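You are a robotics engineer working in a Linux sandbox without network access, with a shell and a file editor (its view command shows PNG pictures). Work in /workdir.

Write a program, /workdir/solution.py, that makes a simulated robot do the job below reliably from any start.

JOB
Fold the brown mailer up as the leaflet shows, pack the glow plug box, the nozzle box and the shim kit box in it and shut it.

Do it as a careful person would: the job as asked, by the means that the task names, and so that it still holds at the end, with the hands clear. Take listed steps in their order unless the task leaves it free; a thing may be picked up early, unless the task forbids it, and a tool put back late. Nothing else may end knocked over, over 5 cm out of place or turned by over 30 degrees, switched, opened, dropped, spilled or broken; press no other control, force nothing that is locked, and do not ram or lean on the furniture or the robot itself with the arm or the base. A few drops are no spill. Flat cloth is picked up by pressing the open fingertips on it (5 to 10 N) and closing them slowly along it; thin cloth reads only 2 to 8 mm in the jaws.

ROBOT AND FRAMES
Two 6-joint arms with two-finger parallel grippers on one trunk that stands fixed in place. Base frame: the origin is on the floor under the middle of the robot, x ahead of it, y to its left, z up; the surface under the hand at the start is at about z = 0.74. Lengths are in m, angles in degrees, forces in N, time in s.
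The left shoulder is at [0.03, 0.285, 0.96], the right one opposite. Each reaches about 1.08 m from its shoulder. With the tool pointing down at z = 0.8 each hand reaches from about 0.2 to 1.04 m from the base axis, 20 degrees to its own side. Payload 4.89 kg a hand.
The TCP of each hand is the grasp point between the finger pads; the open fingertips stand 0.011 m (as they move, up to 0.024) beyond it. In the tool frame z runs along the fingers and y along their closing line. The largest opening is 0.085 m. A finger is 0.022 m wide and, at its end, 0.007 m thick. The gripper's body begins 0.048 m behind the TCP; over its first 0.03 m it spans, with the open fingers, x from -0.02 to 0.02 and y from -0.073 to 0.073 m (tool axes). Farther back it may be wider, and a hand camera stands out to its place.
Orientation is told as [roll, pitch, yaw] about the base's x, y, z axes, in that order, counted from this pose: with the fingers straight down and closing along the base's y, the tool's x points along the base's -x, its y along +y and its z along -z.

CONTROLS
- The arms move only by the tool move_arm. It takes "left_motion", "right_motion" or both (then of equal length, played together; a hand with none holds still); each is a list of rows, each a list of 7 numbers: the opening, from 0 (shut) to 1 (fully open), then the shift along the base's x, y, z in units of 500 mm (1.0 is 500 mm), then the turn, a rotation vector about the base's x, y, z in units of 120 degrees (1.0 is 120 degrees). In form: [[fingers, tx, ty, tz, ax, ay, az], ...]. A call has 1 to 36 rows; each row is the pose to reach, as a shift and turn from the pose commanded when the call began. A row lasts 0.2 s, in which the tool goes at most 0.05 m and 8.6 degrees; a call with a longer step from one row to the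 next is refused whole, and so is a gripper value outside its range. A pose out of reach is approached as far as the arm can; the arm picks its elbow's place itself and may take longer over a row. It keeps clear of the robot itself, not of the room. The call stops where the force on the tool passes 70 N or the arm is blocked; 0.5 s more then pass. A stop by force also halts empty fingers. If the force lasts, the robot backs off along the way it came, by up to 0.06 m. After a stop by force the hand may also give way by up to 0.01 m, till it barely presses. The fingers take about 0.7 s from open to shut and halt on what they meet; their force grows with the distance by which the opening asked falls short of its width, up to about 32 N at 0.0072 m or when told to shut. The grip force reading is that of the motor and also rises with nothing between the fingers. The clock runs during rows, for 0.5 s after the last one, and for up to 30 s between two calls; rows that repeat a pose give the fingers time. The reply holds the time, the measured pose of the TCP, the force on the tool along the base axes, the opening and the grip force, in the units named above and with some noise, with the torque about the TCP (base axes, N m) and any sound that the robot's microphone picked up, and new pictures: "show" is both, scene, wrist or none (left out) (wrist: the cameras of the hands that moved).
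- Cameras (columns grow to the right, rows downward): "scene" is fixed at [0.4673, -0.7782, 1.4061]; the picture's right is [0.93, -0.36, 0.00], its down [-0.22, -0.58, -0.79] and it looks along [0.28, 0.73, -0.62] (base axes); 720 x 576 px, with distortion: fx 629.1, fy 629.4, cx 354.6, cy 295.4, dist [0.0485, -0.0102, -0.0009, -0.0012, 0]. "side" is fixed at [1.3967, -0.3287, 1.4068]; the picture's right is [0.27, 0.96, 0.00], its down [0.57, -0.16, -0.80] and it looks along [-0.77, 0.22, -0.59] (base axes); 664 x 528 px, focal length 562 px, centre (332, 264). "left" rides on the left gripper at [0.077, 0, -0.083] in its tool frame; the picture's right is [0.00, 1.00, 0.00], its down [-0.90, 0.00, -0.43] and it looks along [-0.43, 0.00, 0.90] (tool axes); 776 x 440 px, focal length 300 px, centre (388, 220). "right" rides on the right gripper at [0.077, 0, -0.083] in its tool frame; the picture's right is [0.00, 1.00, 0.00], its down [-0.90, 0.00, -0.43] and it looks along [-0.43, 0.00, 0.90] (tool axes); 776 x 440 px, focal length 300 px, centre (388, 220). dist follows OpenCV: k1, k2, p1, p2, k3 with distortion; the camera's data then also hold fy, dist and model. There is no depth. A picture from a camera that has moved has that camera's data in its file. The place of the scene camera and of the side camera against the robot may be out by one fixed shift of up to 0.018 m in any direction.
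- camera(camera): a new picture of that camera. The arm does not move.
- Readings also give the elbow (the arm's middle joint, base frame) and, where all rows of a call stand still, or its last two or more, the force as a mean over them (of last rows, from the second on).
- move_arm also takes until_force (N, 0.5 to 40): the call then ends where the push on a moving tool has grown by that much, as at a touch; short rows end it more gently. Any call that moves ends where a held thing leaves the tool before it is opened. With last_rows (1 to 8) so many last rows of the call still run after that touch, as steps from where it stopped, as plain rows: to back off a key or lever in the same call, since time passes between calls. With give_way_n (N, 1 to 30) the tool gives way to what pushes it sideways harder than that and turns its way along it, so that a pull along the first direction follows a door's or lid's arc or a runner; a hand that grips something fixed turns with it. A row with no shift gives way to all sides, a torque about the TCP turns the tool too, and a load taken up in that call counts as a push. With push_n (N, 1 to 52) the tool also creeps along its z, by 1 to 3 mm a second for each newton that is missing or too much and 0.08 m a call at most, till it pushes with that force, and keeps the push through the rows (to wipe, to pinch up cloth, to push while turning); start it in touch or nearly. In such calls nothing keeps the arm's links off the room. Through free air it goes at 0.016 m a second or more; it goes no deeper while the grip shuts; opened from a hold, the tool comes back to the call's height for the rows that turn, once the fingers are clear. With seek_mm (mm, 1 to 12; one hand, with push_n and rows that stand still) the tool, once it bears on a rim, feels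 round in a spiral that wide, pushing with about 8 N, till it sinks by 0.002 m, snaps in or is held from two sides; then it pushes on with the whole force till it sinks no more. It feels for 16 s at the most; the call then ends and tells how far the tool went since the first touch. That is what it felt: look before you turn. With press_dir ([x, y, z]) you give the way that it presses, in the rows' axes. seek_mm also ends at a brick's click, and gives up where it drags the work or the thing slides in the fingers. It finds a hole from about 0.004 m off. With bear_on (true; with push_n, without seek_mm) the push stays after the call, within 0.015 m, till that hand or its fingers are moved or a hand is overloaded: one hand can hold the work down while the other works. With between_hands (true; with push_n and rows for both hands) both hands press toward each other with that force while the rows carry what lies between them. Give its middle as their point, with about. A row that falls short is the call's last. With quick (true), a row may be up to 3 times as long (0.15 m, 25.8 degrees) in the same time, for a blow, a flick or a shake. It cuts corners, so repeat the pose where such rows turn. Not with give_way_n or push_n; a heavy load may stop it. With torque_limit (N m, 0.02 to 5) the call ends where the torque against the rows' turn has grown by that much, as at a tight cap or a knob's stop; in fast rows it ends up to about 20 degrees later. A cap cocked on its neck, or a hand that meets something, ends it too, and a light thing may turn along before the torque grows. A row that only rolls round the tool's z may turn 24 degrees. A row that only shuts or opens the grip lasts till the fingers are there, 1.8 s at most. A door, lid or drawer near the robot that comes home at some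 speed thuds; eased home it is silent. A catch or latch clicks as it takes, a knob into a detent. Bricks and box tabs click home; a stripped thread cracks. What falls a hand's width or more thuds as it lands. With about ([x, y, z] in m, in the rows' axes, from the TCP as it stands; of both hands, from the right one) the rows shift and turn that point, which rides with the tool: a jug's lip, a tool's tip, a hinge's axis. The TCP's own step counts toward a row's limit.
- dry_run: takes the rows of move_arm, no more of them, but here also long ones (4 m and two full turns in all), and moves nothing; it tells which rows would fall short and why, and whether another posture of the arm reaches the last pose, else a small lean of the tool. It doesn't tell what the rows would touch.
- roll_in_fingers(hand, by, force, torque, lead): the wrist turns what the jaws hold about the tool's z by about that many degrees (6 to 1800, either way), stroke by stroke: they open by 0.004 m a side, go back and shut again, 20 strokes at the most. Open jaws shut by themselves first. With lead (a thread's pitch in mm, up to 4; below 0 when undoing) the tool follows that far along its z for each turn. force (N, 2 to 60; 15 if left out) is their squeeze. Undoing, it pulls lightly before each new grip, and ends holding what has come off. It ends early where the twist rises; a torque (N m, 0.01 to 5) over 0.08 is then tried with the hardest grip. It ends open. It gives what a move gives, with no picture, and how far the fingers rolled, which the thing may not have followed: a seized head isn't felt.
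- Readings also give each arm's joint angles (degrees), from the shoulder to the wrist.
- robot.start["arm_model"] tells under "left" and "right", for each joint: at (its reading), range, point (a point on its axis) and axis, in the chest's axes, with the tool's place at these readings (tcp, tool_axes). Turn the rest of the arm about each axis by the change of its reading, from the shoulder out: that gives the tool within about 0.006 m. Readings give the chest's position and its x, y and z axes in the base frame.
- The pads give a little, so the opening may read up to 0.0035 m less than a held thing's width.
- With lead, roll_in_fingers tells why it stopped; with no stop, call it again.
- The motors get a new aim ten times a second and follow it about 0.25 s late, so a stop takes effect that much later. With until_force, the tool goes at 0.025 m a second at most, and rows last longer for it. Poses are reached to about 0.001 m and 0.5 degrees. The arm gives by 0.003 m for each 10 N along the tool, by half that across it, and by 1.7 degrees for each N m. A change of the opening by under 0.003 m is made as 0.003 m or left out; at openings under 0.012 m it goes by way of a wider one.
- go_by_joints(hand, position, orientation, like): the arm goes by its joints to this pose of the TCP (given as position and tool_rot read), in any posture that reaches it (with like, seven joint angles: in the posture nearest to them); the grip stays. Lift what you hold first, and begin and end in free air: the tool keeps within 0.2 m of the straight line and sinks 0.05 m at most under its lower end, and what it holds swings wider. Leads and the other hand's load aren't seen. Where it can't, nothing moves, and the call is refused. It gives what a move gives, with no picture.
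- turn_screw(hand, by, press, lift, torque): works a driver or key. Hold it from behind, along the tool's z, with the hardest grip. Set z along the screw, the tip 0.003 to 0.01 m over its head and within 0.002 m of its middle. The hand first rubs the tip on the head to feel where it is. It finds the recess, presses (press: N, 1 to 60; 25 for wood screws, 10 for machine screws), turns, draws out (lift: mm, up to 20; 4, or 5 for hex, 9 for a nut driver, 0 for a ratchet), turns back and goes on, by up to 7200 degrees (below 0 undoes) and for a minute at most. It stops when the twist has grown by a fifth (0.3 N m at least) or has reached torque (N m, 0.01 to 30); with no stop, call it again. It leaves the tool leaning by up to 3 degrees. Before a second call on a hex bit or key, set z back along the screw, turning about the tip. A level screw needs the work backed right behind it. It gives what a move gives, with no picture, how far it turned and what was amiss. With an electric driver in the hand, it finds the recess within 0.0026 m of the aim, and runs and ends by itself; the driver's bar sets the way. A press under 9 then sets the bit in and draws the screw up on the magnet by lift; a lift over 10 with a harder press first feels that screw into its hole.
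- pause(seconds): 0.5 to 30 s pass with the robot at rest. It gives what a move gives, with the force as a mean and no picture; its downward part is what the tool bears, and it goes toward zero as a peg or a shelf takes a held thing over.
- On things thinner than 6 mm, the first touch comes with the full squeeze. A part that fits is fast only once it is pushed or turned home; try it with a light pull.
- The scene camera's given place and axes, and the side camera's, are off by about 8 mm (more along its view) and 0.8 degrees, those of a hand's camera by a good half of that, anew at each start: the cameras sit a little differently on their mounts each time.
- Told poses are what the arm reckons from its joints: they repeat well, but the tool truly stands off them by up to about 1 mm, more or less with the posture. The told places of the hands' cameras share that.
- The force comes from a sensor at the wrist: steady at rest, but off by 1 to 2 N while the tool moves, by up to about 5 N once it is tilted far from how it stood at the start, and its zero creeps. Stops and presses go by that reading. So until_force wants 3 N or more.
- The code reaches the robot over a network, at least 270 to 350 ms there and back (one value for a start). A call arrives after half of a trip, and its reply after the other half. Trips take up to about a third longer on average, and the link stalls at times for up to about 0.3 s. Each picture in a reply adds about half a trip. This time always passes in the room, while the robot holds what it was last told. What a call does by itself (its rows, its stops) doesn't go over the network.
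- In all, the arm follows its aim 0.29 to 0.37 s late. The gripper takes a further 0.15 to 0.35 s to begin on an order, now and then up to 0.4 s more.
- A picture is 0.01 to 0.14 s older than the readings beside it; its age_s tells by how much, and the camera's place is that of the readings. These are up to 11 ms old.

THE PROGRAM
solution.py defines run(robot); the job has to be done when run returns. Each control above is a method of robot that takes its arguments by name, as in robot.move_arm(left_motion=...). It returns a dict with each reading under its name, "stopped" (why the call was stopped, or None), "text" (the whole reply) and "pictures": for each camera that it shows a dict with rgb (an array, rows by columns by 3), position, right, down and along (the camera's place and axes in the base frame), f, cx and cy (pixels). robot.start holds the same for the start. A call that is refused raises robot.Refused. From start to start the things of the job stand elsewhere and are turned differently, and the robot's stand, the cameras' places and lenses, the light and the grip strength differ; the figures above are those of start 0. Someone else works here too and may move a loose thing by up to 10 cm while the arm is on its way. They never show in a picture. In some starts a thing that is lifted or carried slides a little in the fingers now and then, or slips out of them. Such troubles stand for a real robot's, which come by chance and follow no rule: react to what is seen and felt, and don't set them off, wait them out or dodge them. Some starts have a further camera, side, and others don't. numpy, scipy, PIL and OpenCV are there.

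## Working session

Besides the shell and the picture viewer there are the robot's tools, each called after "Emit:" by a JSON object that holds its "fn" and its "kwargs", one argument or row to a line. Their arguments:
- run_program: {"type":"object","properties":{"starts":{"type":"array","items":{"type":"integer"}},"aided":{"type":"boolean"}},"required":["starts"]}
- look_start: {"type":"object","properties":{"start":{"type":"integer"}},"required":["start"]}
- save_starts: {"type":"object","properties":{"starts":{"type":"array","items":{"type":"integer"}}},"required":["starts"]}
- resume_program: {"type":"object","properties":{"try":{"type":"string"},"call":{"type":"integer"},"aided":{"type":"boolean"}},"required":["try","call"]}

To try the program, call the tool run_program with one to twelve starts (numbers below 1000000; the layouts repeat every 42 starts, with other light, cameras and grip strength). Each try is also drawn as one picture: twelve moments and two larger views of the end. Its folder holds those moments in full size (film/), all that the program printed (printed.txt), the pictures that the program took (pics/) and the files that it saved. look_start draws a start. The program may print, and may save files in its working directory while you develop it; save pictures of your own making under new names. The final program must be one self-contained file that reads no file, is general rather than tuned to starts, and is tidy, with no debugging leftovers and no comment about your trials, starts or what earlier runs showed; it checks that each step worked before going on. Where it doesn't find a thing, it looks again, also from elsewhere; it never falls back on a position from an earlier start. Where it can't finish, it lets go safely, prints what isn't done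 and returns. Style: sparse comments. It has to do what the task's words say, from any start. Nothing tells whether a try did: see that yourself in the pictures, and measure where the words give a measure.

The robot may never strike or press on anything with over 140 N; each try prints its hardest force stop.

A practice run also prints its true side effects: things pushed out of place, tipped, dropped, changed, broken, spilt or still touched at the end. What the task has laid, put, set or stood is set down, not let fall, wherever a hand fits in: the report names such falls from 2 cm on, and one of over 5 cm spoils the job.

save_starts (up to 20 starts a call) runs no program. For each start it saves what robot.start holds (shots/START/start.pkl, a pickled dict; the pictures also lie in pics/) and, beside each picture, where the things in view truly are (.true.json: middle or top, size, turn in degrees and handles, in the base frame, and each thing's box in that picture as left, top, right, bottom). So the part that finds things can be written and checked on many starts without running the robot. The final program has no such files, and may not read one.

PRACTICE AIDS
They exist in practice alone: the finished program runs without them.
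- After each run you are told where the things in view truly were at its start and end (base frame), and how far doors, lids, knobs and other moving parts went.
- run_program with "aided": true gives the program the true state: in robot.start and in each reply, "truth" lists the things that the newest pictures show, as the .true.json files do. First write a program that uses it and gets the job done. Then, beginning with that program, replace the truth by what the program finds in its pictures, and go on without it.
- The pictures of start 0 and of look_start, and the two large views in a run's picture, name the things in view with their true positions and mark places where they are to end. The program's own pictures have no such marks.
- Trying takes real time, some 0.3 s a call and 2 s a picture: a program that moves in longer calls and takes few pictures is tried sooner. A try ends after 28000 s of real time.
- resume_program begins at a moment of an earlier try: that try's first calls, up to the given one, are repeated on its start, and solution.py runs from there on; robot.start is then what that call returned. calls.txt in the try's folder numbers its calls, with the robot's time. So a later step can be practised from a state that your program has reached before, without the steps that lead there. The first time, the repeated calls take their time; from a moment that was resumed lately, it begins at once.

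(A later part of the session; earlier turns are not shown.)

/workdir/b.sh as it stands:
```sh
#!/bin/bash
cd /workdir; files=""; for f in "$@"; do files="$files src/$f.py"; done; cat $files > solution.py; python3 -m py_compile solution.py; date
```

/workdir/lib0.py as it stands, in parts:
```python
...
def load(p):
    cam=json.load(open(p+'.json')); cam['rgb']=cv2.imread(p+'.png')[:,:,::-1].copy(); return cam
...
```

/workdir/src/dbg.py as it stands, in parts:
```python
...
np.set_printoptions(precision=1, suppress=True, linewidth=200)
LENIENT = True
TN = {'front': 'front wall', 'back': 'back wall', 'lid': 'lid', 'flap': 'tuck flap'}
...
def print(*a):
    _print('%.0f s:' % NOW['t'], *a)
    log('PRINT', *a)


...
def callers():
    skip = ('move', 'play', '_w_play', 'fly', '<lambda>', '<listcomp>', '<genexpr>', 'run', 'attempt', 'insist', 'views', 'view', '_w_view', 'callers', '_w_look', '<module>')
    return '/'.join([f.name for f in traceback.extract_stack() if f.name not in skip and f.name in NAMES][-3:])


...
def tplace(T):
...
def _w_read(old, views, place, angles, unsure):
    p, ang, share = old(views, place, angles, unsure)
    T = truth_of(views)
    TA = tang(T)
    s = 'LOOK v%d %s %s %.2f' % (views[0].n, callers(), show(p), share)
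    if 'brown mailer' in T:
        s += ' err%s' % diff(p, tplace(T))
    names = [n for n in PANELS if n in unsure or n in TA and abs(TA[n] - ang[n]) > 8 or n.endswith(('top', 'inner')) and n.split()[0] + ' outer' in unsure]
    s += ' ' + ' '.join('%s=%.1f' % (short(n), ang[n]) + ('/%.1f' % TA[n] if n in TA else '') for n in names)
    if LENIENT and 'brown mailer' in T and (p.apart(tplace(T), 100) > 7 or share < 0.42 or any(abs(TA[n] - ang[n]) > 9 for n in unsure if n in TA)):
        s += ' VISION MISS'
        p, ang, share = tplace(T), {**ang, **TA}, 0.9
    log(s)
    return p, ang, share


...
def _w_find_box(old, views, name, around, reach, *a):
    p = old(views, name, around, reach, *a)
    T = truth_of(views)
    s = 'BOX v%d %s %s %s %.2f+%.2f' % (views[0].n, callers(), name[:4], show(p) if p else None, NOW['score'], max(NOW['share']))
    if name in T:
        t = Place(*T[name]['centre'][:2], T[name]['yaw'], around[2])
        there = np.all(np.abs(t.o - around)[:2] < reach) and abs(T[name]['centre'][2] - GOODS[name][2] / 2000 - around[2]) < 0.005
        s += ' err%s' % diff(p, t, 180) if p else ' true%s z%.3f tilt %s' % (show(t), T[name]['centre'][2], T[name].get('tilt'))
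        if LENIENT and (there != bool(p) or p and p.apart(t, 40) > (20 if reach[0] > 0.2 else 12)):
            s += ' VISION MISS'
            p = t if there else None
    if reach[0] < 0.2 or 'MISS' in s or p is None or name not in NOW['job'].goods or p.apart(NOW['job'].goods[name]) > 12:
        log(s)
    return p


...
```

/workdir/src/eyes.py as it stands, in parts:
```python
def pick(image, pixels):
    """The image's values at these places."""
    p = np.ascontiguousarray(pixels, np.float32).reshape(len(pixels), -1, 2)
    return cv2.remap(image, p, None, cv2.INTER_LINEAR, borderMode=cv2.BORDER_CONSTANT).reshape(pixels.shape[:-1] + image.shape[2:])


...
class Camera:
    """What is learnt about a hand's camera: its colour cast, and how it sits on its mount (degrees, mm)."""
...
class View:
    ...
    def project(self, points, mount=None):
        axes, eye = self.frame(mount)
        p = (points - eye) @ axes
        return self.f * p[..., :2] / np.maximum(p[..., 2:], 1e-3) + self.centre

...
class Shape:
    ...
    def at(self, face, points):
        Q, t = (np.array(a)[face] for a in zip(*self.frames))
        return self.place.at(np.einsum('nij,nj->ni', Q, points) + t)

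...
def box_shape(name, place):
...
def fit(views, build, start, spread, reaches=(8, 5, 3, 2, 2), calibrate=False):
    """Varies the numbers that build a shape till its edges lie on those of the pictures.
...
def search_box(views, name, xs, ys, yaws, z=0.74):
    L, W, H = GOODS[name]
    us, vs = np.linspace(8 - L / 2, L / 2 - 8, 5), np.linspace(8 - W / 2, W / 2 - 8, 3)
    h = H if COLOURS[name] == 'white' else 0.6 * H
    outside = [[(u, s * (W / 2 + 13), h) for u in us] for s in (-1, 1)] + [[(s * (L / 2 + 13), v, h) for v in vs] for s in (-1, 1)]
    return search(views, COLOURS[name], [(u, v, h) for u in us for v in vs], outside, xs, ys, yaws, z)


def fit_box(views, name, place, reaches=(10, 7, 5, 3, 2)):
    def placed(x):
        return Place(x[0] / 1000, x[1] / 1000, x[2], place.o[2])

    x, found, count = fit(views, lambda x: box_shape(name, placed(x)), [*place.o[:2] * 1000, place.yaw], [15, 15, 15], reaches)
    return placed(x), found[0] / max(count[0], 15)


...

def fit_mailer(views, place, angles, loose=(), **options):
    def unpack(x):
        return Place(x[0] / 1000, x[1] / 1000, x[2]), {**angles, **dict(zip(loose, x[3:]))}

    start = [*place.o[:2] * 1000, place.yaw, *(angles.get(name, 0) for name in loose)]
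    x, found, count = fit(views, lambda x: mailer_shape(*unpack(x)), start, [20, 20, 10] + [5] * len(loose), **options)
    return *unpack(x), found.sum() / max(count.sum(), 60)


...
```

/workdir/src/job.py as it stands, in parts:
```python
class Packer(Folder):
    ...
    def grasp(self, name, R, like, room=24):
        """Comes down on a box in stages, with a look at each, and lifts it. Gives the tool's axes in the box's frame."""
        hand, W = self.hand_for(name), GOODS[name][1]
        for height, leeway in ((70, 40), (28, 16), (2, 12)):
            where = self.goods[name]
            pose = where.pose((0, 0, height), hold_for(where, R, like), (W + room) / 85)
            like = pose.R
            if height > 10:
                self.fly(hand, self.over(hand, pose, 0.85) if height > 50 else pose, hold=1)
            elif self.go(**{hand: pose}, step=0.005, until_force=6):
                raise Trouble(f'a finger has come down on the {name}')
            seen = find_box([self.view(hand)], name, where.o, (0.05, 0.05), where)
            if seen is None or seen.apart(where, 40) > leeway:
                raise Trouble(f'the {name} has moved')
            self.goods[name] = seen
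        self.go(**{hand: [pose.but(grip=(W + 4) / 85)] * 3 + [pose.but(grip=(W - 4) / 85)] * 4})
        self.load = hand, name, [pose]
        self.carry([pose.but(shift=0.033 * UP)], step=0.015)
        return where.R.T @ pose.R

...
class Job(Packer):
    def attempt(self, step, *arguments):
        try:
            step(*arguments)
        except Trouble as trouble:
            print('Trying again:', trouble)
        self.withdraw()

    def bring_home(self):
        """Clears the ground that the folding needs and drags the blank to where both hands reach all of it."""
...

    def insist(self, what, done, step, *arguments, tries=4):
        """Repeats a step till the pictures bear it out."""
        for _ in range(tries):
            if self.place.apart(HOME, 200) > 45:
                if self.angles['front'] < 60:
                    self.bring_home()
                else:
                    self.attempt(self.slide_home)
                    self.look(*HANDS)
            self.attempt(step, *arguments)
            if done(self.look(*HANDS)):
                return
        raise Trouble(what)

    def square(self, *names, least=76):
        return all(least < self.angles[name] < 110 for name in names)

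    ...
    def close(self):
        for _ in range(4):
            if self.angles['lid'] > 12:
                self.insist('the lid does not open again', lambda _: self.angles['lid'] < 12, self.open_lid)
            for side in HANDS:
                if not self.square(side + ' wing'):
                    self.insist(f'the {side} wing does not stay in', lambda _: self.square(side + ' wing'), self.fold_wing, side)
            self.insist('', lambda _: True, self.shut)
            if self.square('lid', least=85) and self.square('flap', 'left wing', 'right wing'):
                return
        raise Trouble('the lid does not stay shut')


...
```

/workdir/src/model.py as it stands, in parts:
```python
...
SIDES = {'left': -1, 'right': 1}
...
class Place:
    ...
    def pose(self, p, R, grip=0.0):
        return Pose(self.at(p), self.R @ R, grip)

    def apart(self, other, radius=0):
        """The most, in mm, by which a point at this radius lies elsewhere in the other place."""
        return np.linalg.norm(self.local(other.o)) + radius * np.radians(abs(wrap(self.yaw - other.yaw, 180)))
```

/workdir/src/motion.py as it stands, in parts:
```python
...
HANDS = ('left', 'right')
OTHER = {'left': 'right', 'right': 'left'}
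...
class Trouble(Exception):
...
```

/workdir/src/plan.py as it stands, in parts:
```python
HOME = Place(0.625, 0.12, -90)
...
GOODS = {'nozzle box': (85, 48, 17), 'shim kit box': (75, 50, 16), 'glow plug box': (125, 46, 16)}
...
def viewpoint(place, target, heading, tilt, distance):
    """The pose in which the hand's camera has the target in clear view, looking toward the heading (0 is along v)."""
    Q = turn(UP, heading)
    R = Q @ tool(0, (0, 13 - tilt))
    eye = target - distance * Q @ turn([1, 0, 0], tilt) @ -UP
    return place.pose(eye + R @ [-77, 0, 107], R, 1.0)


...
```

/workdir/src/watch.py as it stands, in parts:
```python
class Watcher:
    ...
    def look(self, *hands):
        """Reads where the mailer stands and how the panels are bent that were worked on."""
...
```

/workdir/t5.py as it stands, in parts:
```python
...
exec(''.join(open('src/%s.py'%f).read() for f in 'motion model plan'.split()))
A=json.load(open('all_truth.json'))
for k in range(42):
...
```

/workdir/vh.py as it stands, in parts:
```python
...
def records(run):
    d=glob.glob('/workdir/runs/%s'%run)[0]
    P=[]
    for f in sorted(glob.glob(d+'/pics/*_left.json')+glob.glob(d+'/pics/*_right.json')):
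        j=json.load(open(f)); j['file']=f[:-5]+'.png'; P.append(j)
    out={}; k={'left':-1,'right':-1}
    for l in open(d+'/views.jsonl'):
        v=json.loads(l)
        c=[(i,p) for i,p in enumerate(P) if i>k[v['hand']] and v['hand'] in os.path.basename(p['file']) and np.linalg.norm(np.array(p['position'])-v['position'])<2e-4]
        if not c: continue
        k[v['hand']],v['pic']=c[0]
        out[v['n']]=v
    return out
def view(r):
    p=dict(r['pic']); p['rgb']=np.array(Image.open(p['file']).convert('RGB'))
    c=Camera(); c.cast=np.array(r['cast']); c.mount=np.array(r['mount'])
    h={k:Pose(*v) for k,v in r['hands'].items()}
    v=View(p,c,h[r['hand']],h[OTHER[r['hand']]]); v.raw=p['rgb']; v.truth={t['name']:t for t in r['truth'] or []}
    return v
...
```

View /workdir/pics/a.png

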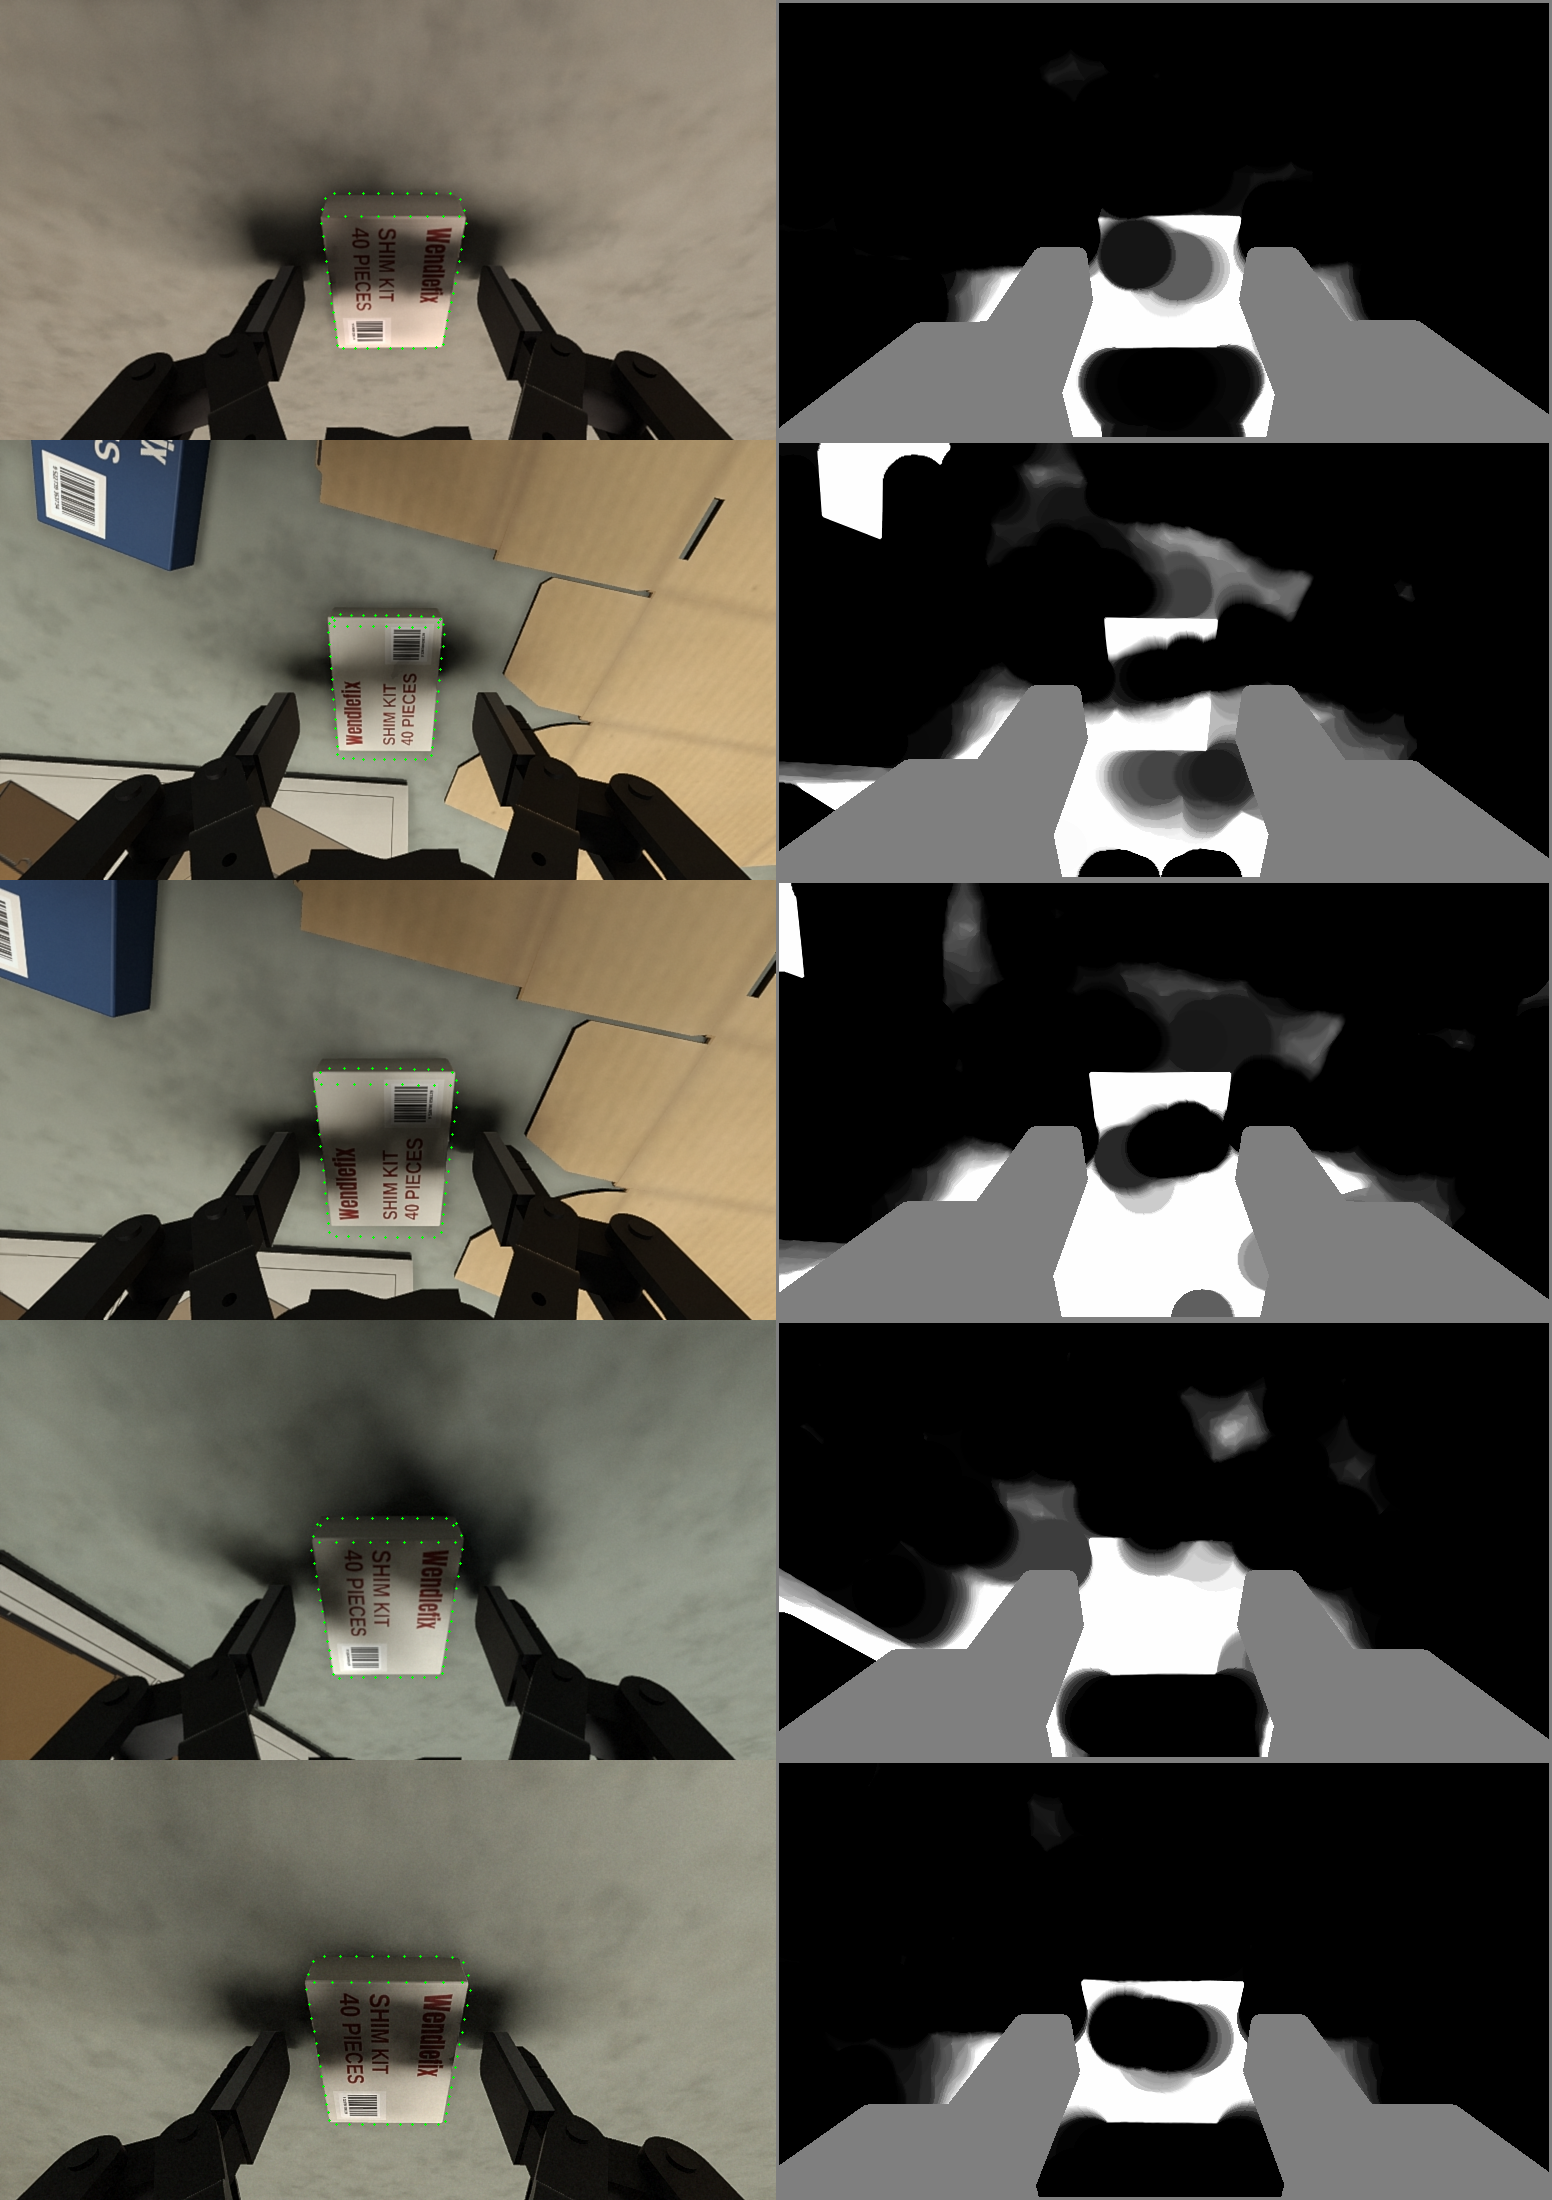

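```bash
cd /workdir && grep -h "BOX" runs/038_*/log.txt | grep -E "is_packed" | cut -c1-110; cat > v11.py <<'E'
from vh import *
import sys, vh
from multiprocessing import Pool
def fit_box2(views, name, place, reaches=(10, 7, 5, 3, 2)):
    def placed(x):
        return Place(x[0] / 1000, x[1] / 1000, x[2], x[3]/1000)
    x, found, count = fit(views, lambda x: box_shape(name, placed(x)), [*place.o[:2] * 1000, place.yaw, place.o[2]*1000], [15, 15, 15, 1.5], reaches)
    return placed(x), found[0] / max(count[0], 15)
def job(run):
    R=records(run); out=[]
    log=[l.split() for l in open('runs/%s/log.txt'%run) if ' BOX ' in l and '/grasp' in l]
    for l in log:
        n=int(l[2][1:]); name=[g for g in GOODS if g.startswith(l[4])][0]
        r=R[n]; v=view(r); g=r['goods'][name]; where=Place(*g)
        t=v.truth.get(name); tp=Place(*t['centre'][:2],t['yaw'])
        p1,s1=fit_box([v],name,where); p2,s2=fit_box2([v],name,where)
        # false guesses: box expected 25..60 mm off
        rng=np.random.default_rng(n); f=[]
        for k in range(4):
            a=rng.uniform(0,6.28); d=rng.uniform(0.025,0.09)
            w=Place(where.o[0]+d*np.cos(a),where.o[1]+d*np.sin(a),where.yaw)
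            p,s=fit_box2([v],name,w)
            if p.apart(tp,40)>8: f.append(s)
        out.append('%s %d %s h%.0f %s s1 %.2f e%.1f | s2 %.2f e%.1f dz%.1f false %.2f'%(run,n,name[:4],r['hands'][r['hand']][0][2]*1000-740,l[6][:4],s1,p1.apart(tp,40),s2,Place(*p2.o[:2],p2.yaw).apart(tp,40),p2.o[2]*1000-740,max(f+[0])))
    return out
if __name__=='__main__':
    runs=[os.path.basename(p) for a in sys.argv[1:] for p in sorted(glob.glob('runs/'+a))]
    with Pool(2) as P:
        for out in P.imap(job,runs): print('\n'.join(out))
E
time OMP_NUM_THREADS=1 python3 v11.py '038_*'
```

```text
 983 BOX v384 fill/is_packed nozz (624,115,-1.7) 0.91+0.87 err[-1.1 -0.5  0.3]
1064 BOX v420 fill/is_packed shim (623,116,-1.9) 0.97+1.00 err[-0.7 -0.5  0.1]
1124 BOX v449 fill/is_packed glow (609,116,88.2) 0.95+1.00 err[-0.3 -0.3 -0.8]
 687 BOX v269 fill/is_packed shim (621,111,0.5) 0.96+1.00 err[-0.6 -1.2 -0.5]
 768 BOX v305 fill/is_packed nozz (622,110,360.6) 0.95+0.92 err[ 0.3 -0.8 -0.4]
 828 BOX v334 fill/is_packed glow (607,112,90.3) 0.88+1.00 err[-1.  -0.3 -0.7]
 731 BOX v290 fill/is_packed nozz (623,121,-2.3) 0.91+0.89 err[-0.9  0.  -0.3]
 760 BOX v305 fill/is_packed shim None 0.64+0.43 true(710,-273,4.0) z0.748 tilt 0
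 818 BOX v334 fill/is_packed shim (623,120,-2.2) 0.95+1.00 err[-0.1 -0.1 -0.2]
 878 BOX v363 fill/is_packed glow (608,121,88.4) 0.92+1.00 err[ 0.2  0.3 -0.6]
038_start13 16 glow h70 0.95 s1 1.00 e2.0 | s2 1.00 e2.4 dz-0.9 false 0.62
038_start13 18 glow h28 0.97 s1 0.85 e3.0 | s2 1.00 e3.0 dz-1.7 false 0.35
038_start13 20 glow h2 0.89 s1 0.63 e2.9 | s2 1.00 e3.1 dz-1.6 false 0.53
038_start13 364 nozz h70 0.96 s1 0.98 e0.4 | s2 1.00 e0.8 dz-1.3 false 0.24
038_start13 366 nozz h28 1.00 s1 0.74 e1.1 | s2 1.00 e1.7 dz-1.6 false 0.24
038_start13 368 nozz h2 0.70 s1 0.54 e1.0 | s2 1.00 e1.6 dz-1.5 false 0.43
038_start13 400 shim h70 0.66 s1 0.98 e0.3 | s2 1.00 e0.6 dz-0.8 false 0.19
038_start13 402 shim h28 0.48 s1 0.93 e0.2 | s2 0.93 e0.4 dz-0.7 false 0.32
038_start13 404 shim h2 0.41 s1 0.66 e0.5 | s2 0.82 e1.1 dz-1.0 false 0.22
038_start13 429 glow h70 0.94 s1 1.00 e0.5 | s2 1.00 e0.6 dz-0.8 false 0.12
038_start13 431 glow h28 0.90 s1 1.00 e0.7 | s2 0.73 e3.0 dz-1.2 false 0.26
038_start13 433 glow h2 0.80 s1 0.98 e0.9 | s2 1.00 e1.1 dz-1.0 false 0.24
038_start22 5 nozz h70 1.00 s1 0.66 e5.2 | s2 1.00 e5.0 dz-1.4 false 0.35
038_start22 7 nozz h28 1.00 s1 0.50 e5.2 | s2 1.00 e4.7 dz-2.3 false 0.43
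038_start22 9 nozz h2 0.77 s1 0.50 e5.4 | s2 0.98 e4.3 dz-2.8 false 0.04
038_start22 24 shim h70 0.65 s1 0.55 e4.4 | s2 0.98 e4.3 dz-1.4 false 0.35
038_start22 26 shim h28 0.37 s1 0.50 e4.7 | s2 0.98 e4.1 dz-2.2 false 0.20
038_start22 28 shim h2 0.25 s1 0.23 e2.0 | s2 0.23 e1.8 dz-0.3 false 0.30
038_start22 43 glow h70 1.00 s1 1.00 e3.7 | s2 1.00 e3.6 dz-0.1 false 0.20
038_start22 45 glow h28 1.00 s1 1.00 e2.8 | s2 1.00 e2.8 dz-0.2 false 0.00
038_start22 47 glow h3 0.41 s1 1.00 e3.0 | s2 1.00 e3.0 dz-0.1 false 0.43
038_start23 5 glow h70 0.95 s1 0.23 e8.6 | s2 0.27 e8.4 dz-0.0 false 0.12
038_start23 7 glow h28 0.78 s1 0.62 e5.3 | s2 1.00 e6.6 dz-2.7 false 0.60
038_start23 9 glow h2 0.79 s1 0.50 e6.4 | s2 1.00 e6.0 dz-2.7 false 0.35
038_start25 5 glow h70 1.00 s1 1.00 e3.8 | s2 1.00 e4.1 dz-1.0 false 0.47
038_start25 7 glow h28 0.99 s1 0.58 e5.3 | s2 1.00 e4.9 dz-2.2 false 0.15
038_start25 9 glow h2 0.89 s1 0.50 e5.3 | s2 1.00 e5.0 dz-2.0 false 0.12
038_start34 5 glow h70 0.95 s1 0.88 e2.2 | s2 1.00 e1.0 dz-1.2 false 0.49
038_start34 7 glow h28 0.95 s1 0.48 e1.4 | s2 1.00 e1.7 dz-2.8 false 0.15
038_start34 9 glow h1 0.80 s1 0.50 e1.2 | s2 1.00 e1.2 dz-3.2 false 0.40
038_start34 249 shim h70 0.91 s1 1.00 e1.6 | s2 1.00 e1.0 dz-1.1 false 0.12
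038_start34 251 shim h28 0.69 s1 0.77 e1.9 | s2 0.95 e1.0 dz-1.3 false 0.21
038_start34 253 shim h2 0.58 s1 0.50 e2.3 | s2 0.73 e0.9 dz-1.3 false 0.21
038_start34 285 nozz h70 1.00 s1 0.91 e1.1 | s2 1.00 e0.7 dz-1.4 false 0.30
038_start34 287 nozz h28 0.98 s1 0.54 e1.4 | s2 1.00 e0.6 dz-1.8 false 0.33
038_start34 289 nozz h2 0.70 s1 0.48 e1.0 | s2 1.00 e0.4 dz-1.8 false 0.36
038_start34 314 glow h70 0.96 s1 1.00 e1.4 | s2 1.00 e0.8 dz-0.8 false 0.29
038_start34 316 glow h28 0.90 s1 0.85 e0.6 | s2 0.85 e2.7 dz-1.2 false 0.65
038_start34 318 glow h2 0.80 s1 0.65 e0.7 | s2 1.00 e1.2 dz-1.4 false 0.17
038_start41 5 glow h70 0.93 s1 1.00 e4.8 | s2 1.00 e3.9 dz-1.3 false 0.60
038_start41 7 glow h28 0.86 s1 0.54 e2.9 | s2 1.00 e2.8 dz-2.1 false 0.28
038_start41 9 glow h2 0.77 s1 0.50 e2.8 | s2 1.00 e2.8 dz-2.2 false 0.21
038_start5 5 glow h70 1.00 s1 1.00 e3.1 | s2 1.00 e3.1 dz0.2 false 0.33
038_start5 7 glow h28 1.00 s1 1.00 e1.7 | s2 1.00 e2.3 dz0.2 false 0.25
038_start5 9 glow h2 0.90 s1 0.86 e2.8 | s2 0.86 e2.8 dz0.1 false 0.56
038_start7 5 glow h70 1.00 s1 0.73 e3.8 | s2 1.00 e2.7 dz-1.1 false 0.57
038_start7 7 glow h28 0.93 s1 0.35 e4.1 | s2 0.96 e2.5 dz-3.0 false 0.05
038_start7 9 glow h2 0.87 s1 0.42 e5.8 | s2 1.00 e2.6 dz-3.6 false 0.60
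038_start7 270 nozz h71 0.94 s1 0.98 e0.9 | s2 1.00 e1.2 dz-1.3 false 0.24
038_start7 272 nozz h29 0.99 s1 0.78 e0.9 | s2 0.98 e1.3 dz-1.4 false 0.32
038_start7 274 nozz h3 0.72 s1 0.48 e1.1 | s2 1.00 e1.6 dz-1.5 false 0.04
038_start7 298 shim h71 0.57 s1 1.00 e0.8 | s2 1.00 e0.5 dz-1.1 false 0.28
038_start7 300 shim h29 0.34 s1 0.09 e68.9 | s2 0.09 e68.9 dz0.0 false 0.23
038_start7 313 shim h71 0.60 s1 0.98 e0.5 | s2 0.98 e0.7 dz-1.0 false 0.20
038_start7 316 shim h28 0.47 s1 0.91 e0.7 | s2 0.93 e0.7 dz-1.1 false 0.39
038_start7 318 shim h2 0.43 s1 0.64 e0.6 | s2 0.86 e0.8 dz-1.1 false 0.19
038_start7 343 glow h69 0.98 s1 1.00 e1.0 | s2 1.00 e0.5 dz-0.9 false 0.63
038_start7 345 glow h28 1.00 s1 0.88 e0.6 | s2 1.00 e0.8 dz-1.4 false 0.35
038_start7 347 glow h2 0.88 s1 0.87 e0.7 | s2 1.00 e0.8 dz-1.2 false 0.57
real	0m4.501s
user	0m6.701s
sys	0m0.207s
```

```bash
cd /workdir && python3 - <<'E'
s=open('src/eyes.py').read()
old=s[s.index("def fit_box("):s.index("def fit_mailer(")]
new='''def fit_box(views, name, place):
    def shape(x):
        return box_shape(name, Place(x[0] / 1000, x[1] / 1000, x[2], place.o[2] + x[3] / 1000))

    x, found, count = fit(views, shape, [*place.o[:2] * 1000, place.yaw, 0], [15, 15, 15, 1.5], (10, 7, 5, 3, 2))
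    return Place(x[0] / 1000, x[1] / 1000, x[2], place.o[2]), found[0] / max(count[0], 15)


def find_box(views, name, around, reach, expected=None, least=1.75):
    """The box's place within this reach of a point, at that point's level, or None."""
    xs, ys = (c + np.arange(-r, r, 0.008 if r > 0.2 else 0.004) for c, r in zip(around, reach))
    place, score = search_box(views, name, xs, ys, np.arange(0, 180, 12), around[2])
    guesses = [Place(*place.o[:2], place.yaw + a, around[2]) for a in (0, -7, 7)] + [expected] * bool(expected)
    place, share = max((fit_box(views, name, guess) for guess in guesses), key=lambda f: f[1])
    return place if score + 1.5 * share > least else None


'''
open('src/eyes.py','w').write(s.replace(old,new))
s=open('src/job.py').read()
s=s.replace("name, where.o, (0.05, 0.05), where)","name, where.o, (0.05, 0.05), where, 1.4)")
open('src/job.py','w').write(s)
E
cat > v12.py <<'E'
from vh import *
import sys, vh
from multiprocessing import Pool
S={}
_sb,_fb=vh.search_box,vh.fit_box
def sb(*a):
    p,S['score']=_sb(*a); S['share']=[]; return p,S['score']
def fb(*a):
    p,s=_fb(*a); S['share'].append(s); return p,s
vh.search_box,vh.fit_box=sb,fb
def job(run):
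    R=records(run); out=[]; done=set()
    for n in sorted(R):
        r=R[n]
        if n in done or not (r['tag'].endswith('overviews') or r['tag'].endswith('fill/look')): continue
        done|={n,n+1}
        views=[view(R[n]),view(R[n+1])]; T={**views[0].truth,**views[1].truth}
        if r['tag'].endswith('overviews'):
            s='%s %d survey'%(run,n)
            for name in GOODS:
                p=vh.find_box(views,name,(0.70,-0.03,0.74),(0.3,0.62),None,0)
                t=T.get(name); e=p.apart(Place(*t['centre'][:2],t['yaw']),40) if t else 999
                s+=' | %s %.2f+%.2f=%.2f e%.0f%s'%(name[:4],S['score'],max(S['share']),S['score']+1.5*max(S['share']),e,' (in)' if t and t['centre'][2]>0.75 else '')
        else:
            s='%s %d packed'%(run,n); pl=Place(*r['place'])
            ins=[t['centre'][2] for k,t in T.items() if k in GOODS and t['centre'][2]>0.75]
            level=max(ins)*1000-740+8
            for name in GOODS:
                if name in T and T[name]['centre'][2]>0.75: continue
                lb=GOODS[name][0]>100; x,y,z=pl.at((0,-10 if lb else 4,level)); b=Place(x,y,pl.yaw+(0 if lb else 90),z)
                p=vh.find_box(views,name,b.o,(0.06,0.04),b,0)
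                s+=' | FALSE %s %.2f+%.2f=%.2f'%(name[:4],S['score'],max(S['share']),S['score']+1.5*max(S['share']))
        out.append(s)
    return out
if __name__=='__main__':
    runs=[os.path.basename(p) for a in sys.argv[1:] for p in sorted(glob.glob('runs/'+a))]
    with Pool(2) as P:
        for out in P.imap(job,runs): print('\n'.join(out))
E
time OMP_NUM_THREADS=1 python3 v12.py '038_*'
```

```text
038_start13 2 survey | nozz 0.63+0.69=1.67 e11 | shim 1.00+1.00=2.50 e2 | glow 0.64+0.51=1.41 e6
038_start13 13 survey | nozz 0.79+0.96=2.23 e3 | shim 1.00+1.00=2.50 e3 | glow 0.89+1.00=2.39 e2
038_start13 31 survey | nozz 0.80+0.95=2.22 e3 | shim 1.00+1.00=2.50 e3 | glow 0.92+0.90=2.26 e1
038_start13 43 survey | nozz 0.79+0.91=2.15 e3 | shim 1.00+1.00=2.50 e3 | glow 0.93+0.88=2.25 e1
038_start13 55 survey | nozz 0.79+0.95=2.21 e3 | shim 1.00+1.00=2.50 e4 | glow 0.92+0.91=2.30 e1
038_start13 360 survey | nozz 0.80+0.94=2.20 e1 | shim 1.00+1.00=2.50 e1 | glow 0.92+0.89=2.27 e1
038_start13 384 packed | FALSE shim 0.65+0.36=1.19 | FALSE glow 0.00+0.09=0.13
038_start13 388 survey | nozz 0.73+0.80=1.93 e3 (in) | shim 1.00+1.00=2.50 e1 | glow 0.92+0.95=2.34 e1
038_start13 396 survey | nozz 0.73+0.80=1.94 e3 (in) | shim 1.00+1.00=2.50 e0 | glow 0.93+0.93=2.32 e1
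038_start13 420 packed | FALSE glow 0.00+0.09=0.14
038_start13 424 survey | nozz 0.22+0.00=0.22 e549 (in) | shim 0.61+0.29=1.05 e35 (in) | glow 0.93+0.91=2.29 e1
038_start13 449 packed
038_start22 2 survey | nozz 0.17+0.00=0.17 e541 | shim 0.81+0.75=1.93 e6 | glow 0.63+0.64=1.59 e16
038_start22 21 survey | nozz 0.75+0.91=2.12 e3 | shim 0.88+1.00=2.38 e3 | glow 0.89+1.00=2.39 e6
038_start22 40 survey | nozz 0.78+0.91=2.14 e3 | shim 0.84+1.00=2.34 e4 | glow 0.90+1.00=2.40 e6
038_start22 59 survey | nozz 0.76+0.91=2.12 e4 | shim 0.85+1.00=2.35 e4 | glow 0.92+1.00=2.42 e6
038_start22 71 survey | nozz 0.77+0.91=2.13 e4 | shim 0.95+1.00=2.45 e4 | glow 0.92+1.00=2.42 e5
038_start23 2 survey | nozz 0.79+1.00=2.29 e6 | shim 0.94+0.65=1.91 e6 | glow 0.83+0.65=1.81 e10
038_start23 20 survey | nozz 0.76+1.00=2.26 e6 | shim 0.96+1.00=2.46 e6 | glow 0.93+1.00=2.43 e9
038_start23 32 survey | nozz 0.76+1.00=2.26 e6 | shim 0.96+1.00=2.46 e6 | glow 0.93+1.00=2.43 e9
038_start23 44 survey | nozz 0.76+1.00=2.26 e6 | shim 0.98+1.00=2.48 e6 | glow 0.93+1.00=2.43 e8
038_start23 56 survey | nozz 0.77+1.00=2.27 e6 | shim 0.97+1.00=2.47 e6 | glow 0.93+1.00=2.43 e8
038_start23 68 survey | nozz 0.82+1.00=2.32 e4 | shim 0.96+1.00=2.46 e4 | glow 0.91+1.00=2.41 e7
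038_start25 2 survey | nozz 0.81+0.83=2.06 e6 | shim 0.98+0.55=1.80 e7 | glow 0.86+0.91=2.22 e6
038_start25 20 survey | nozz 0.84+0.93=2.25 e5 | shim 0.97+1.00=2.47 e4 | glow 0.92+1.00=2.42 e2
038_start25 32 survey | nozz 0.84+0.93=2.24 e5 | shim 1.00+1.00=2.50 e4 | glow 0.91+0.98=2.37 e1
038_start25 44 survey | nozz 0.85+0.93=2.24 e5 | shim 1.00+1.00=2.50 e4 | glow 0.92+1.00=2.42 e2
038_start25 56 survey | nozz 0.84+0.93=2.24 e6 | shim 1.00+1.00=2.50 e5 | glow 0.92+1.00=2.42 e3
038_start25 68 survey | nozz 0.85+0.93=2.25 e5 | shim 1.00+1.00=2.50 e5 | glow 0.93+1.00=2.43 e2
038_start25 80 survey | nozz 0.85+0.93=2.25 e5 | shim 1.00+1.00=2.50 e4 | glow 0.93+1.00=2.43 e2
038_start34 2 survey | nozz 0.90+1.00=2.40 e2 | shim 0.94+0.71=2.00 e2 | glow 0.83+0.63=1.77 e2
038_start34 21 survey | nozz 0.90+1.00=2.40 e1 | shim 0.99+1.00=2.49 e1 | glow 0.92+0.95=2.35 e4
038_start34 33 survey | nozz 0.85+1.00=2.35 e1 | shim 0.99+1.00=2.49 e1 | glow 0.90+0.95=2.33 e4
038_start34 236 survey | nozz 0.71+1.00=2.21 e1 | shim 0.99+1.00=2.49 e2 | glow 0.88+0.97=2.33 e2
038_start34 245 survey | nozz 0.91+1.00=2.41 e1 | shim 0.99+1.00=2.49 e2 | glow 0.90+0.90=2.26 e2
038_start34 269 packed | FALSE nozz 0.00+0.42=0.63 | FALSE glow 0.00+0.07=0.11
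038_start34 273 survey | nozz 0.91+1.00=2.41 e1 | shim 1.00+1.00=2.50 e1 (in) | glow 0.92+0.97=2.37 e2
038_start34 281 survey | nozz 0.86+0.95=2.28 e1 | shim 1.00+1.00=2.50 e1 (in) | glow 0.90+0.92=2.28 e2
038_start34 305 packed | FALSE glow 0.00+0.15=0.23
038_start34 309 survey | nozz 0.59+0.52=1.38 e3 (in) | shim 0.59+0.38=1.15 e19 (in) | glow 0.90+0.92=2.28 e2
038_start34 334 packed
038_start41 2 survey | nozz 0.92+1.00=2.42 e7 | shim 1.00+0.81=2.22 e6 | glow 0.90+0.88=2.22 e5
038_start41 20 survey | nozz 0.93+1.00=2.43 e3 | shim 1.00+1.00=2.50 e3 | glow 0.88+1.00=2.38 e5
038_start41 32 survey | nozz 0.94+1.00=2.44 e3 | shim 1.00+1.00=2.50 e3 | glow 0.89+1.00=2.39 e5
038_start41 44 survey | nozz 0.92+1.00=2.42 e3 | shim 1.00+1.00=2.50 e3 | glow 0.89+1.00=2.39 e5
038_start41 56 survey | nozz 0.93+1.00=2.43 e4 | shim 1.00+1.00=2.50 e3 | glow 0.91+1.00=2.41 e6
038_start5 2 survey | nozz 0.81+1.00=2.31 e8 | shim 0.96+0.55=1.79 e6 | glow 0.84+0.64=1.80 e8
038_start5 20 survey | nozz 0.84+1.00=2.34 e4 | shim 0.99+1.00=2.49 e1 | glow 0.94+0.98=2.40 e2
038_start5 32 survey | nozz 0.84+1.00=2.34 e4 | shim 1.00+1.00=2.50 e1 | glow 0.93+1.00=2.43 e2
038_start5 44 survey | nozz 0.81+1.00=2.31 e4 | shim 0.99+1.00=2.49 e2 | glow 0.93+1.00=2.43 e1
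038_start5 56 survey | nozz 0.85+1.00=2.35 e4 | shim 1.00+1.00=2.50 e1 | glow 0.93+1.00=2.43 e0
038_start5 68 survey | nozz 0.81+1.00=2.31 e5 | shim 1.00+1.00=2.50 e2 | glow 0.93+1.00=2.43 e3
038_start7 2 survey | nozz 0.72+0.67=1.73 e4 | shim 0.95+0.77=2.10 e4 | glow 0.64+0.57=1.50 e11
038_start7 20 survey | nozz 0.76+1.00=2.26 e4 | shim 0.96+1.00=2.46 e4 | glow 0.89+1.00=2.39 e6
038_start7 32 survey | nozz 0.76+1.00=2.26 e4 | shim 0.98+1.00=2.48 e4 | glow 0.91+1.00=2.41 e5
038_start7 44 survey | nozz 0.76+0.97=2.22 e4 | shim 0.98+1.00=2.48 e4 | glow 0.89+1.00=2.39 e6
038_start7 56 survey | nozz 0.75+0.99=2.23 e5 | shim 0.98+1.00=2.48 e5 | glow 0.87+1.00=2.37 e6
038_start7 266 survey | nozz 0.78+0.97=2.23 e1 | shim 0.98+1.00=2.48 e1 | glow 0.90+1.00=2.40 e1
038_start7 290 packed | FALSE shim 0.65+0.50=1.40 | FALSE glow 0.00+0.07=0.10
038_start7 294 survey | nozz 0.72+0.76=1.86 e3 (in) | shim 0.98+1.00=2.48 e1 | glow 0.90+1.00=2.40 e2
038_start7 305 packed | FALSE shim 0.68+0.49=1.40 | FALSE glow 0.00+0.08=0.12
038_start7 309 survey | nozz 0.73+0.81=1.95 e3 (in) | shim 1.00+1.00=2.50 e1 | glow 0.91+1.00=2.41 e2
038_start7 334 packed | FALSE glow 0.00+0.11=0.17
038_start7 338 survey | nozz 0.18+0.00=0.18 e495 (in) | shim 0.65+0.40=1.24 e19 (in) | glow 0.90+1.00=2.40 e1
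038_start7 363 packed
real	1m15.357s
user	1m57.047s
sys	0m19.245s
```

```bash
cd /workdir && cat > v13.py <<'E'
from vh import *
def fakeview(pose, other):
    R=pose.R
    axes=np.array([[0,1,0],[-0.90,0,-0.43],[-0.43,0,0.90]],float); axes/=np.linalg.norm(axes,axis=1)[:,None]
    pic={'f':300,'cx':388,'cy':220,'right':R@axes[0],'down':R@axes[1],'along':R@axes[2],'position':pose.tcp+R@[0.077,0,-0.083],'rgb':np.full((440,776,3),128,np.uint8)}
    return View(pic,Camera(),pose,other)
if __name__=='__main__':
    xs=np.arange(0.40,1.02,0.03); ys=np.arange(0.62,-0.66,-0.03)
    sets=[]
    for x, u, heading, tilt in ((0.68, 230, 0, 8), (0.70, 300, -40, 14), (0.66, 150, 30, 14)):
        P={h:viewpoint(Place(x, 0, -90), (u * s, 20, 0), heading * s, tilt, 490) for h,s in SIDES.items()}
        sets.append([fakeview(P[h],P[OTHER[h]]) for h in HANDS])
    print('     '+''.join('%-4d'%round(y*100) if i%4==0 else '' for i,y in enumerate(ys)))
    for x in xs[::-1]:
        row=''
        for y in ys:
            pts=np.array([[x+0.04*np.cos(a),y+0.04*np.sin(a),0.756] for a in np.arange(0,6.28,0.5)])
            k=[any(pick(v.clear,v.project(pts)).mean()>0.85 for v in vs) for vs in sets]
            row+=str(k.index(True)+1) if any(k) else '.'
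        print('%.2f '%x+row)
    T=json.load(open('all_truth.json'))
    print(type(T), list(T)[:2] if isinstance(T,dict) else T[0][:1])
E
python3 v13.py; head -c 600 all_truth.json
```

```text
     62  50  38  26  14  2   -10 -22 -34 -46 -58 
1.00 2222221111111111112222221111111111112222222
0.97 2222221111111111112222221111111111112222221
0.94 1222222111111111112222221111111111112222211
0.91 1122222111111111112222221111111111122222111
0.88 1112222211111111112222221111111111122222111
0.85 1111222211111111111222211111111111222211111
0.82 1111111111111111111111111111111111111111111
0.79 1111111111111111111111111111111111111111111
0.76 1111111111111111111111111111111111111111111
0.73 1111111111111111111111111111111111111111111
0.70 1111111111111111111111111111111111111111111
0.67 1111111111111111111111111111111111111111111
0.64 1111111111111111111111111111111111111111111
0.61 1111111111111111111111111111111111111111111
0.58 1111111111111111111111111111111111111111111
0.55 1111111111111111111111111111111111111111111
0.52 2222222222233333333333333333333222222222222
0.49 2222222222333333333333333333333322222222222
0.46 2222222223333333333333333333333332222222222
0.43 22222222.3333333333333333333333333222222222
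0.40 2222222...3333333333..3333333333....2222222
<class 'dict'> ['0', '1']
{"0": {"brown mailer": {"name": "brown mailer", "centre": [0.674, 0.049, 0.741], "size": [0.196, 0.113, 0.003], "yaw": -77.0, "tilt": 0, "foot_top_z": [0.74, 0.743], "box": [220, 141, 385, 248]}, "glow plug box": {"name": "glow plug box", "centre": [0.748, 0.283, 0.748], "size": [0.125, 0.046, 0.016], "yaw": -152.0, "tilt": 0, "foot_top_z": [0.74, 0.756], "box": [439, 205, 500, 288]}, "brown mailer inside": {"name": "brown mailer inside", "top": [0.677, 0.05, 0.743], "size": [0.152, 0.086], "yaw": -77.0}, "nozzle box": {"name": "nozzle box", "centre": [0.62, -0.288, 0.748], "size": [0.085, 0.0
```

```bash
cd /workdir && python3 - <<'E'
s=open('src/job.py').read()
old=s[s.index("    def insist("):s.index("    def square(")]
new='''    def work(self, step, *arguments):
        """Does a step with the mailer in its place, and looks at what came of it."""
        if self.place.apart(HOME, 200) > 45:
            if self.angles['front'] < 60:
                self.bring_home()
            else:
                self.attempt(self.slide_home)
                self.look(*HANDS)
        self.attempt(step, *arguments)
        return self.look(*HANDS)

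    def insist(self, what, done, step, *arguments, tries=4):
        if not any(done(self.work(step, *arguments)) for _ in range(tries)):
            raise Trouble(what)

'''
s=s.replace(old,new)
s=s.replace("self.insist('', lambda _: True, self.shut)","self.work(self.shut)")
s=s.replace("self.square('lid', least=85)","self.square('lid', least=84)")
open('src/job.py','w').write(s)
s=open('src/dbg.py').read()
s=s.replace("LENIENT = True","LENIENT = False").replace("'attempt', 'insist',","'attempt', 'insist', 'work',")
s=s.replace("if LENIENT and 'brown mailer' in T and (p.apart","if 'brown mailer' in T and (p.apart").replace("        p, ang, share = tplace(T), {**ang, **TA}, 0.9","        if LENIENT:\n            p, ang, share = tplace(T), {**ang, **TA}, 0.9")
s=s.replace("if LENIENT and (there != bool(p)","if (there != bool(p)").replace("            p = t if there else None","            if LENIENT:\n                p = t if there else None")
open('src/dbg.py','w').write(s)
E
cat t4.py | head -70; ./b.sh motion model plan eyes watch fold job dbg; python3 t4.py 5 | tail -8; cat l.sh
```

```text
# kinematic dry run: python3 t4.py start ["code"]
from chk import *
import fake, sys
g={}; exec(''.join(open('src/%s.py'%f).read() for f in 'motion model plan eyes watch fold job'.split()),g)
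rb=fake.Fake(int(sys.argv[1]))
marks=[]
import traceback
P=g['Place']; T=rb.T
W={'place':P(*T['brown mailer']['centre'][:2],T['brown mailer']['yaw']),'goods':{k:P(*T[k]['centre'][:2],T[k]['yaw']) for k in g['GOODS']}}
g['Watcher'].view=lambda s,h:None
g['find_blank']=lambda v:W['place']
g['find_box']=lambda v,name,around,reach,*a:W['goods'][name] if abs(W['goods'][name].o[2]-around[2])<.002 else None
g['fit_mailer']=lambda v,p,a,*b,**k:(p,a,1)
g['read_mailer']=lambda v,p,a,u:(p,a,1)
def after(c,n,f):
    old=getattr(g[c],n); setattr(g[c],n,lambda s,*a,**k:(lambda r,x:r if x is None else x)(old(s,*a,**k),f(s,*a)))
after('Folder','pry_front',lambda s:True)
after('Folder','drag',lambda s,way:W.update(place=way[-1]))
after('Folder','roll_side',lambda s,side:s.latched.add(side))
g['Arms'].width=lambda s,h:(lambda fn:3 if 'pinch' in fn else g['GOODS'][JOB[0].load[1]][1] if 'holds' in fn else 3 if JOB[0].holder==h and s.aim[h].tip[2]>.765 and s.aim[h].grip==0 and 'let_go' in fn else 1000*s.last[h+'_width'])([f.name for f in traceback.extract_stack()])
JOB=[]; after('Watcher','__init__',lambda s,r:JOB.append(s))
old_sd=g['Packer'].set_down
def sd(s,pose):
    name=s.load[1]; old_sd(s,pose); x=pose.R[:,0]; W['goods'][name]=P(*pose.tip[:2],np.degrees(np.arctan2(x[1],x[0])),pose.tip[2]-.002); print('   set',name,W['goods'][name].o.round(3).tolist())
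g['Packer'].set_down=sd
old_ps=g['pulling_shift']
def ps(name,*a):
    d=old_ps(name,*a); q=W['goods'][name]; W['goods'][name]=P(*(q.o+d)[:2],q.yaw); print('   pull',name,q.o.round(3).tolist(),d.round(3).tolist()); return d
g['pulling_shift']=ps
old_play=g['Arms'].play
def play(s,*a):
    r=old_play(s,*a); marks.append((rb.n,'/'.join([f.name for f in traceback.extract_stack() if f.name not in ('move','play','fly','<lambda>','<module>','run','attempt','insist','views')][-3:]))); return r
g['Arms'].play=play
if len(sys.argv)>2:
    g['F']=g['Job'](rb); g['W']=W; exec(sys.argv[2],g)
else: g['run'](rb)
print('time',rb.r['t'],'calls',rb.n)
pickle.dump((rb.trace,marks),open('trace.pkl','wb'))
M=g['HOME']
cur={}; last=None
from itertools import groupby
for n,rows in groupby(rb.trace,key=lambda t:t[0]):
    rows=list(rows); K=max(r[1] for r in rows); msgs=[]
    for k in sorted({*range(3,K,4),K}):
        for r in rows:
            if r[1]==k:
                Q=Pose(r[3]+TIP*r[4][:,2],r[4],r[5]); cur[r[2]]=(Q,)+body(r[2],Q,M)
        msg=''
        for h in {r[2] for r in rows}:
            Q,B,q,e=cur[h]
            if e>1: msg+=f' {h} IK{e:.0f}'
            msg+=''.join(f' {h} LIM{j}:{a:.0f}' for j,a in zip(J,q) if not AM[h]['range'][j][0]+6<a<AM[h]['range'][j][1]-6)
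            if h=='right' and B['_p'][3][1]<-0.465: msg+=' w1(%.2f,%.2f,%.2f)'%tuple(B['_p'][3])
            for nme,X in B.items():
                if nme not in('_p','pad','backing') and X[:,2].min()<8: msg+=f' {h} {nme}/table {X[:,2].min():.0f}'
        if len(cur)==2:
            L=np.vstack([X for nme,X in cur['left'][1].items() if nme!='_p'])[::2]; Rr=np.vstack([X for nme,X in cur['right'][1].items() if nme!='_p'])[::2]
            d=cKDTree(L).query(Rr,distance_upper_bound=30)[0].min()
            if d<22: msg+=f' arms {d:.0f}'
        if msg: msgs.append(f'{k}:{msg}')
    if msgs: print(n,dict(marks).get(n),' '.join(msgs)[:150])
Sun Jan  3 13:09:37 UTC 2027
   set glow plug box [0.615, 0.121, 0.776]
The mailer is folded, packed and shut.
time 922.2999999999942 calls 353
259 work/pack/grasp 10: w1(0.57,-0.48,1.06)
260 work/pack/grasp 2: w1(0.57,-0.48,1.02)
261 work/pack/grasp 3: w1(0.57,-0.48,1.00) 5: w1(0.57,-0.48,1.00)
262 work/pack/grasp 3: w1(0.57,-0.48,1.00) 6: w1(0.57,-0.48,1.00)
263 pack/grasp/carry 2: w1(0.57,-0.48,1.03)
#!/bin/bash
cd /workdir; d=$(ls -d runs/* | tail -${1:-1} | head -1); date; echo $d; cat $d/log.txt | cut -c1-${2:-260}
```

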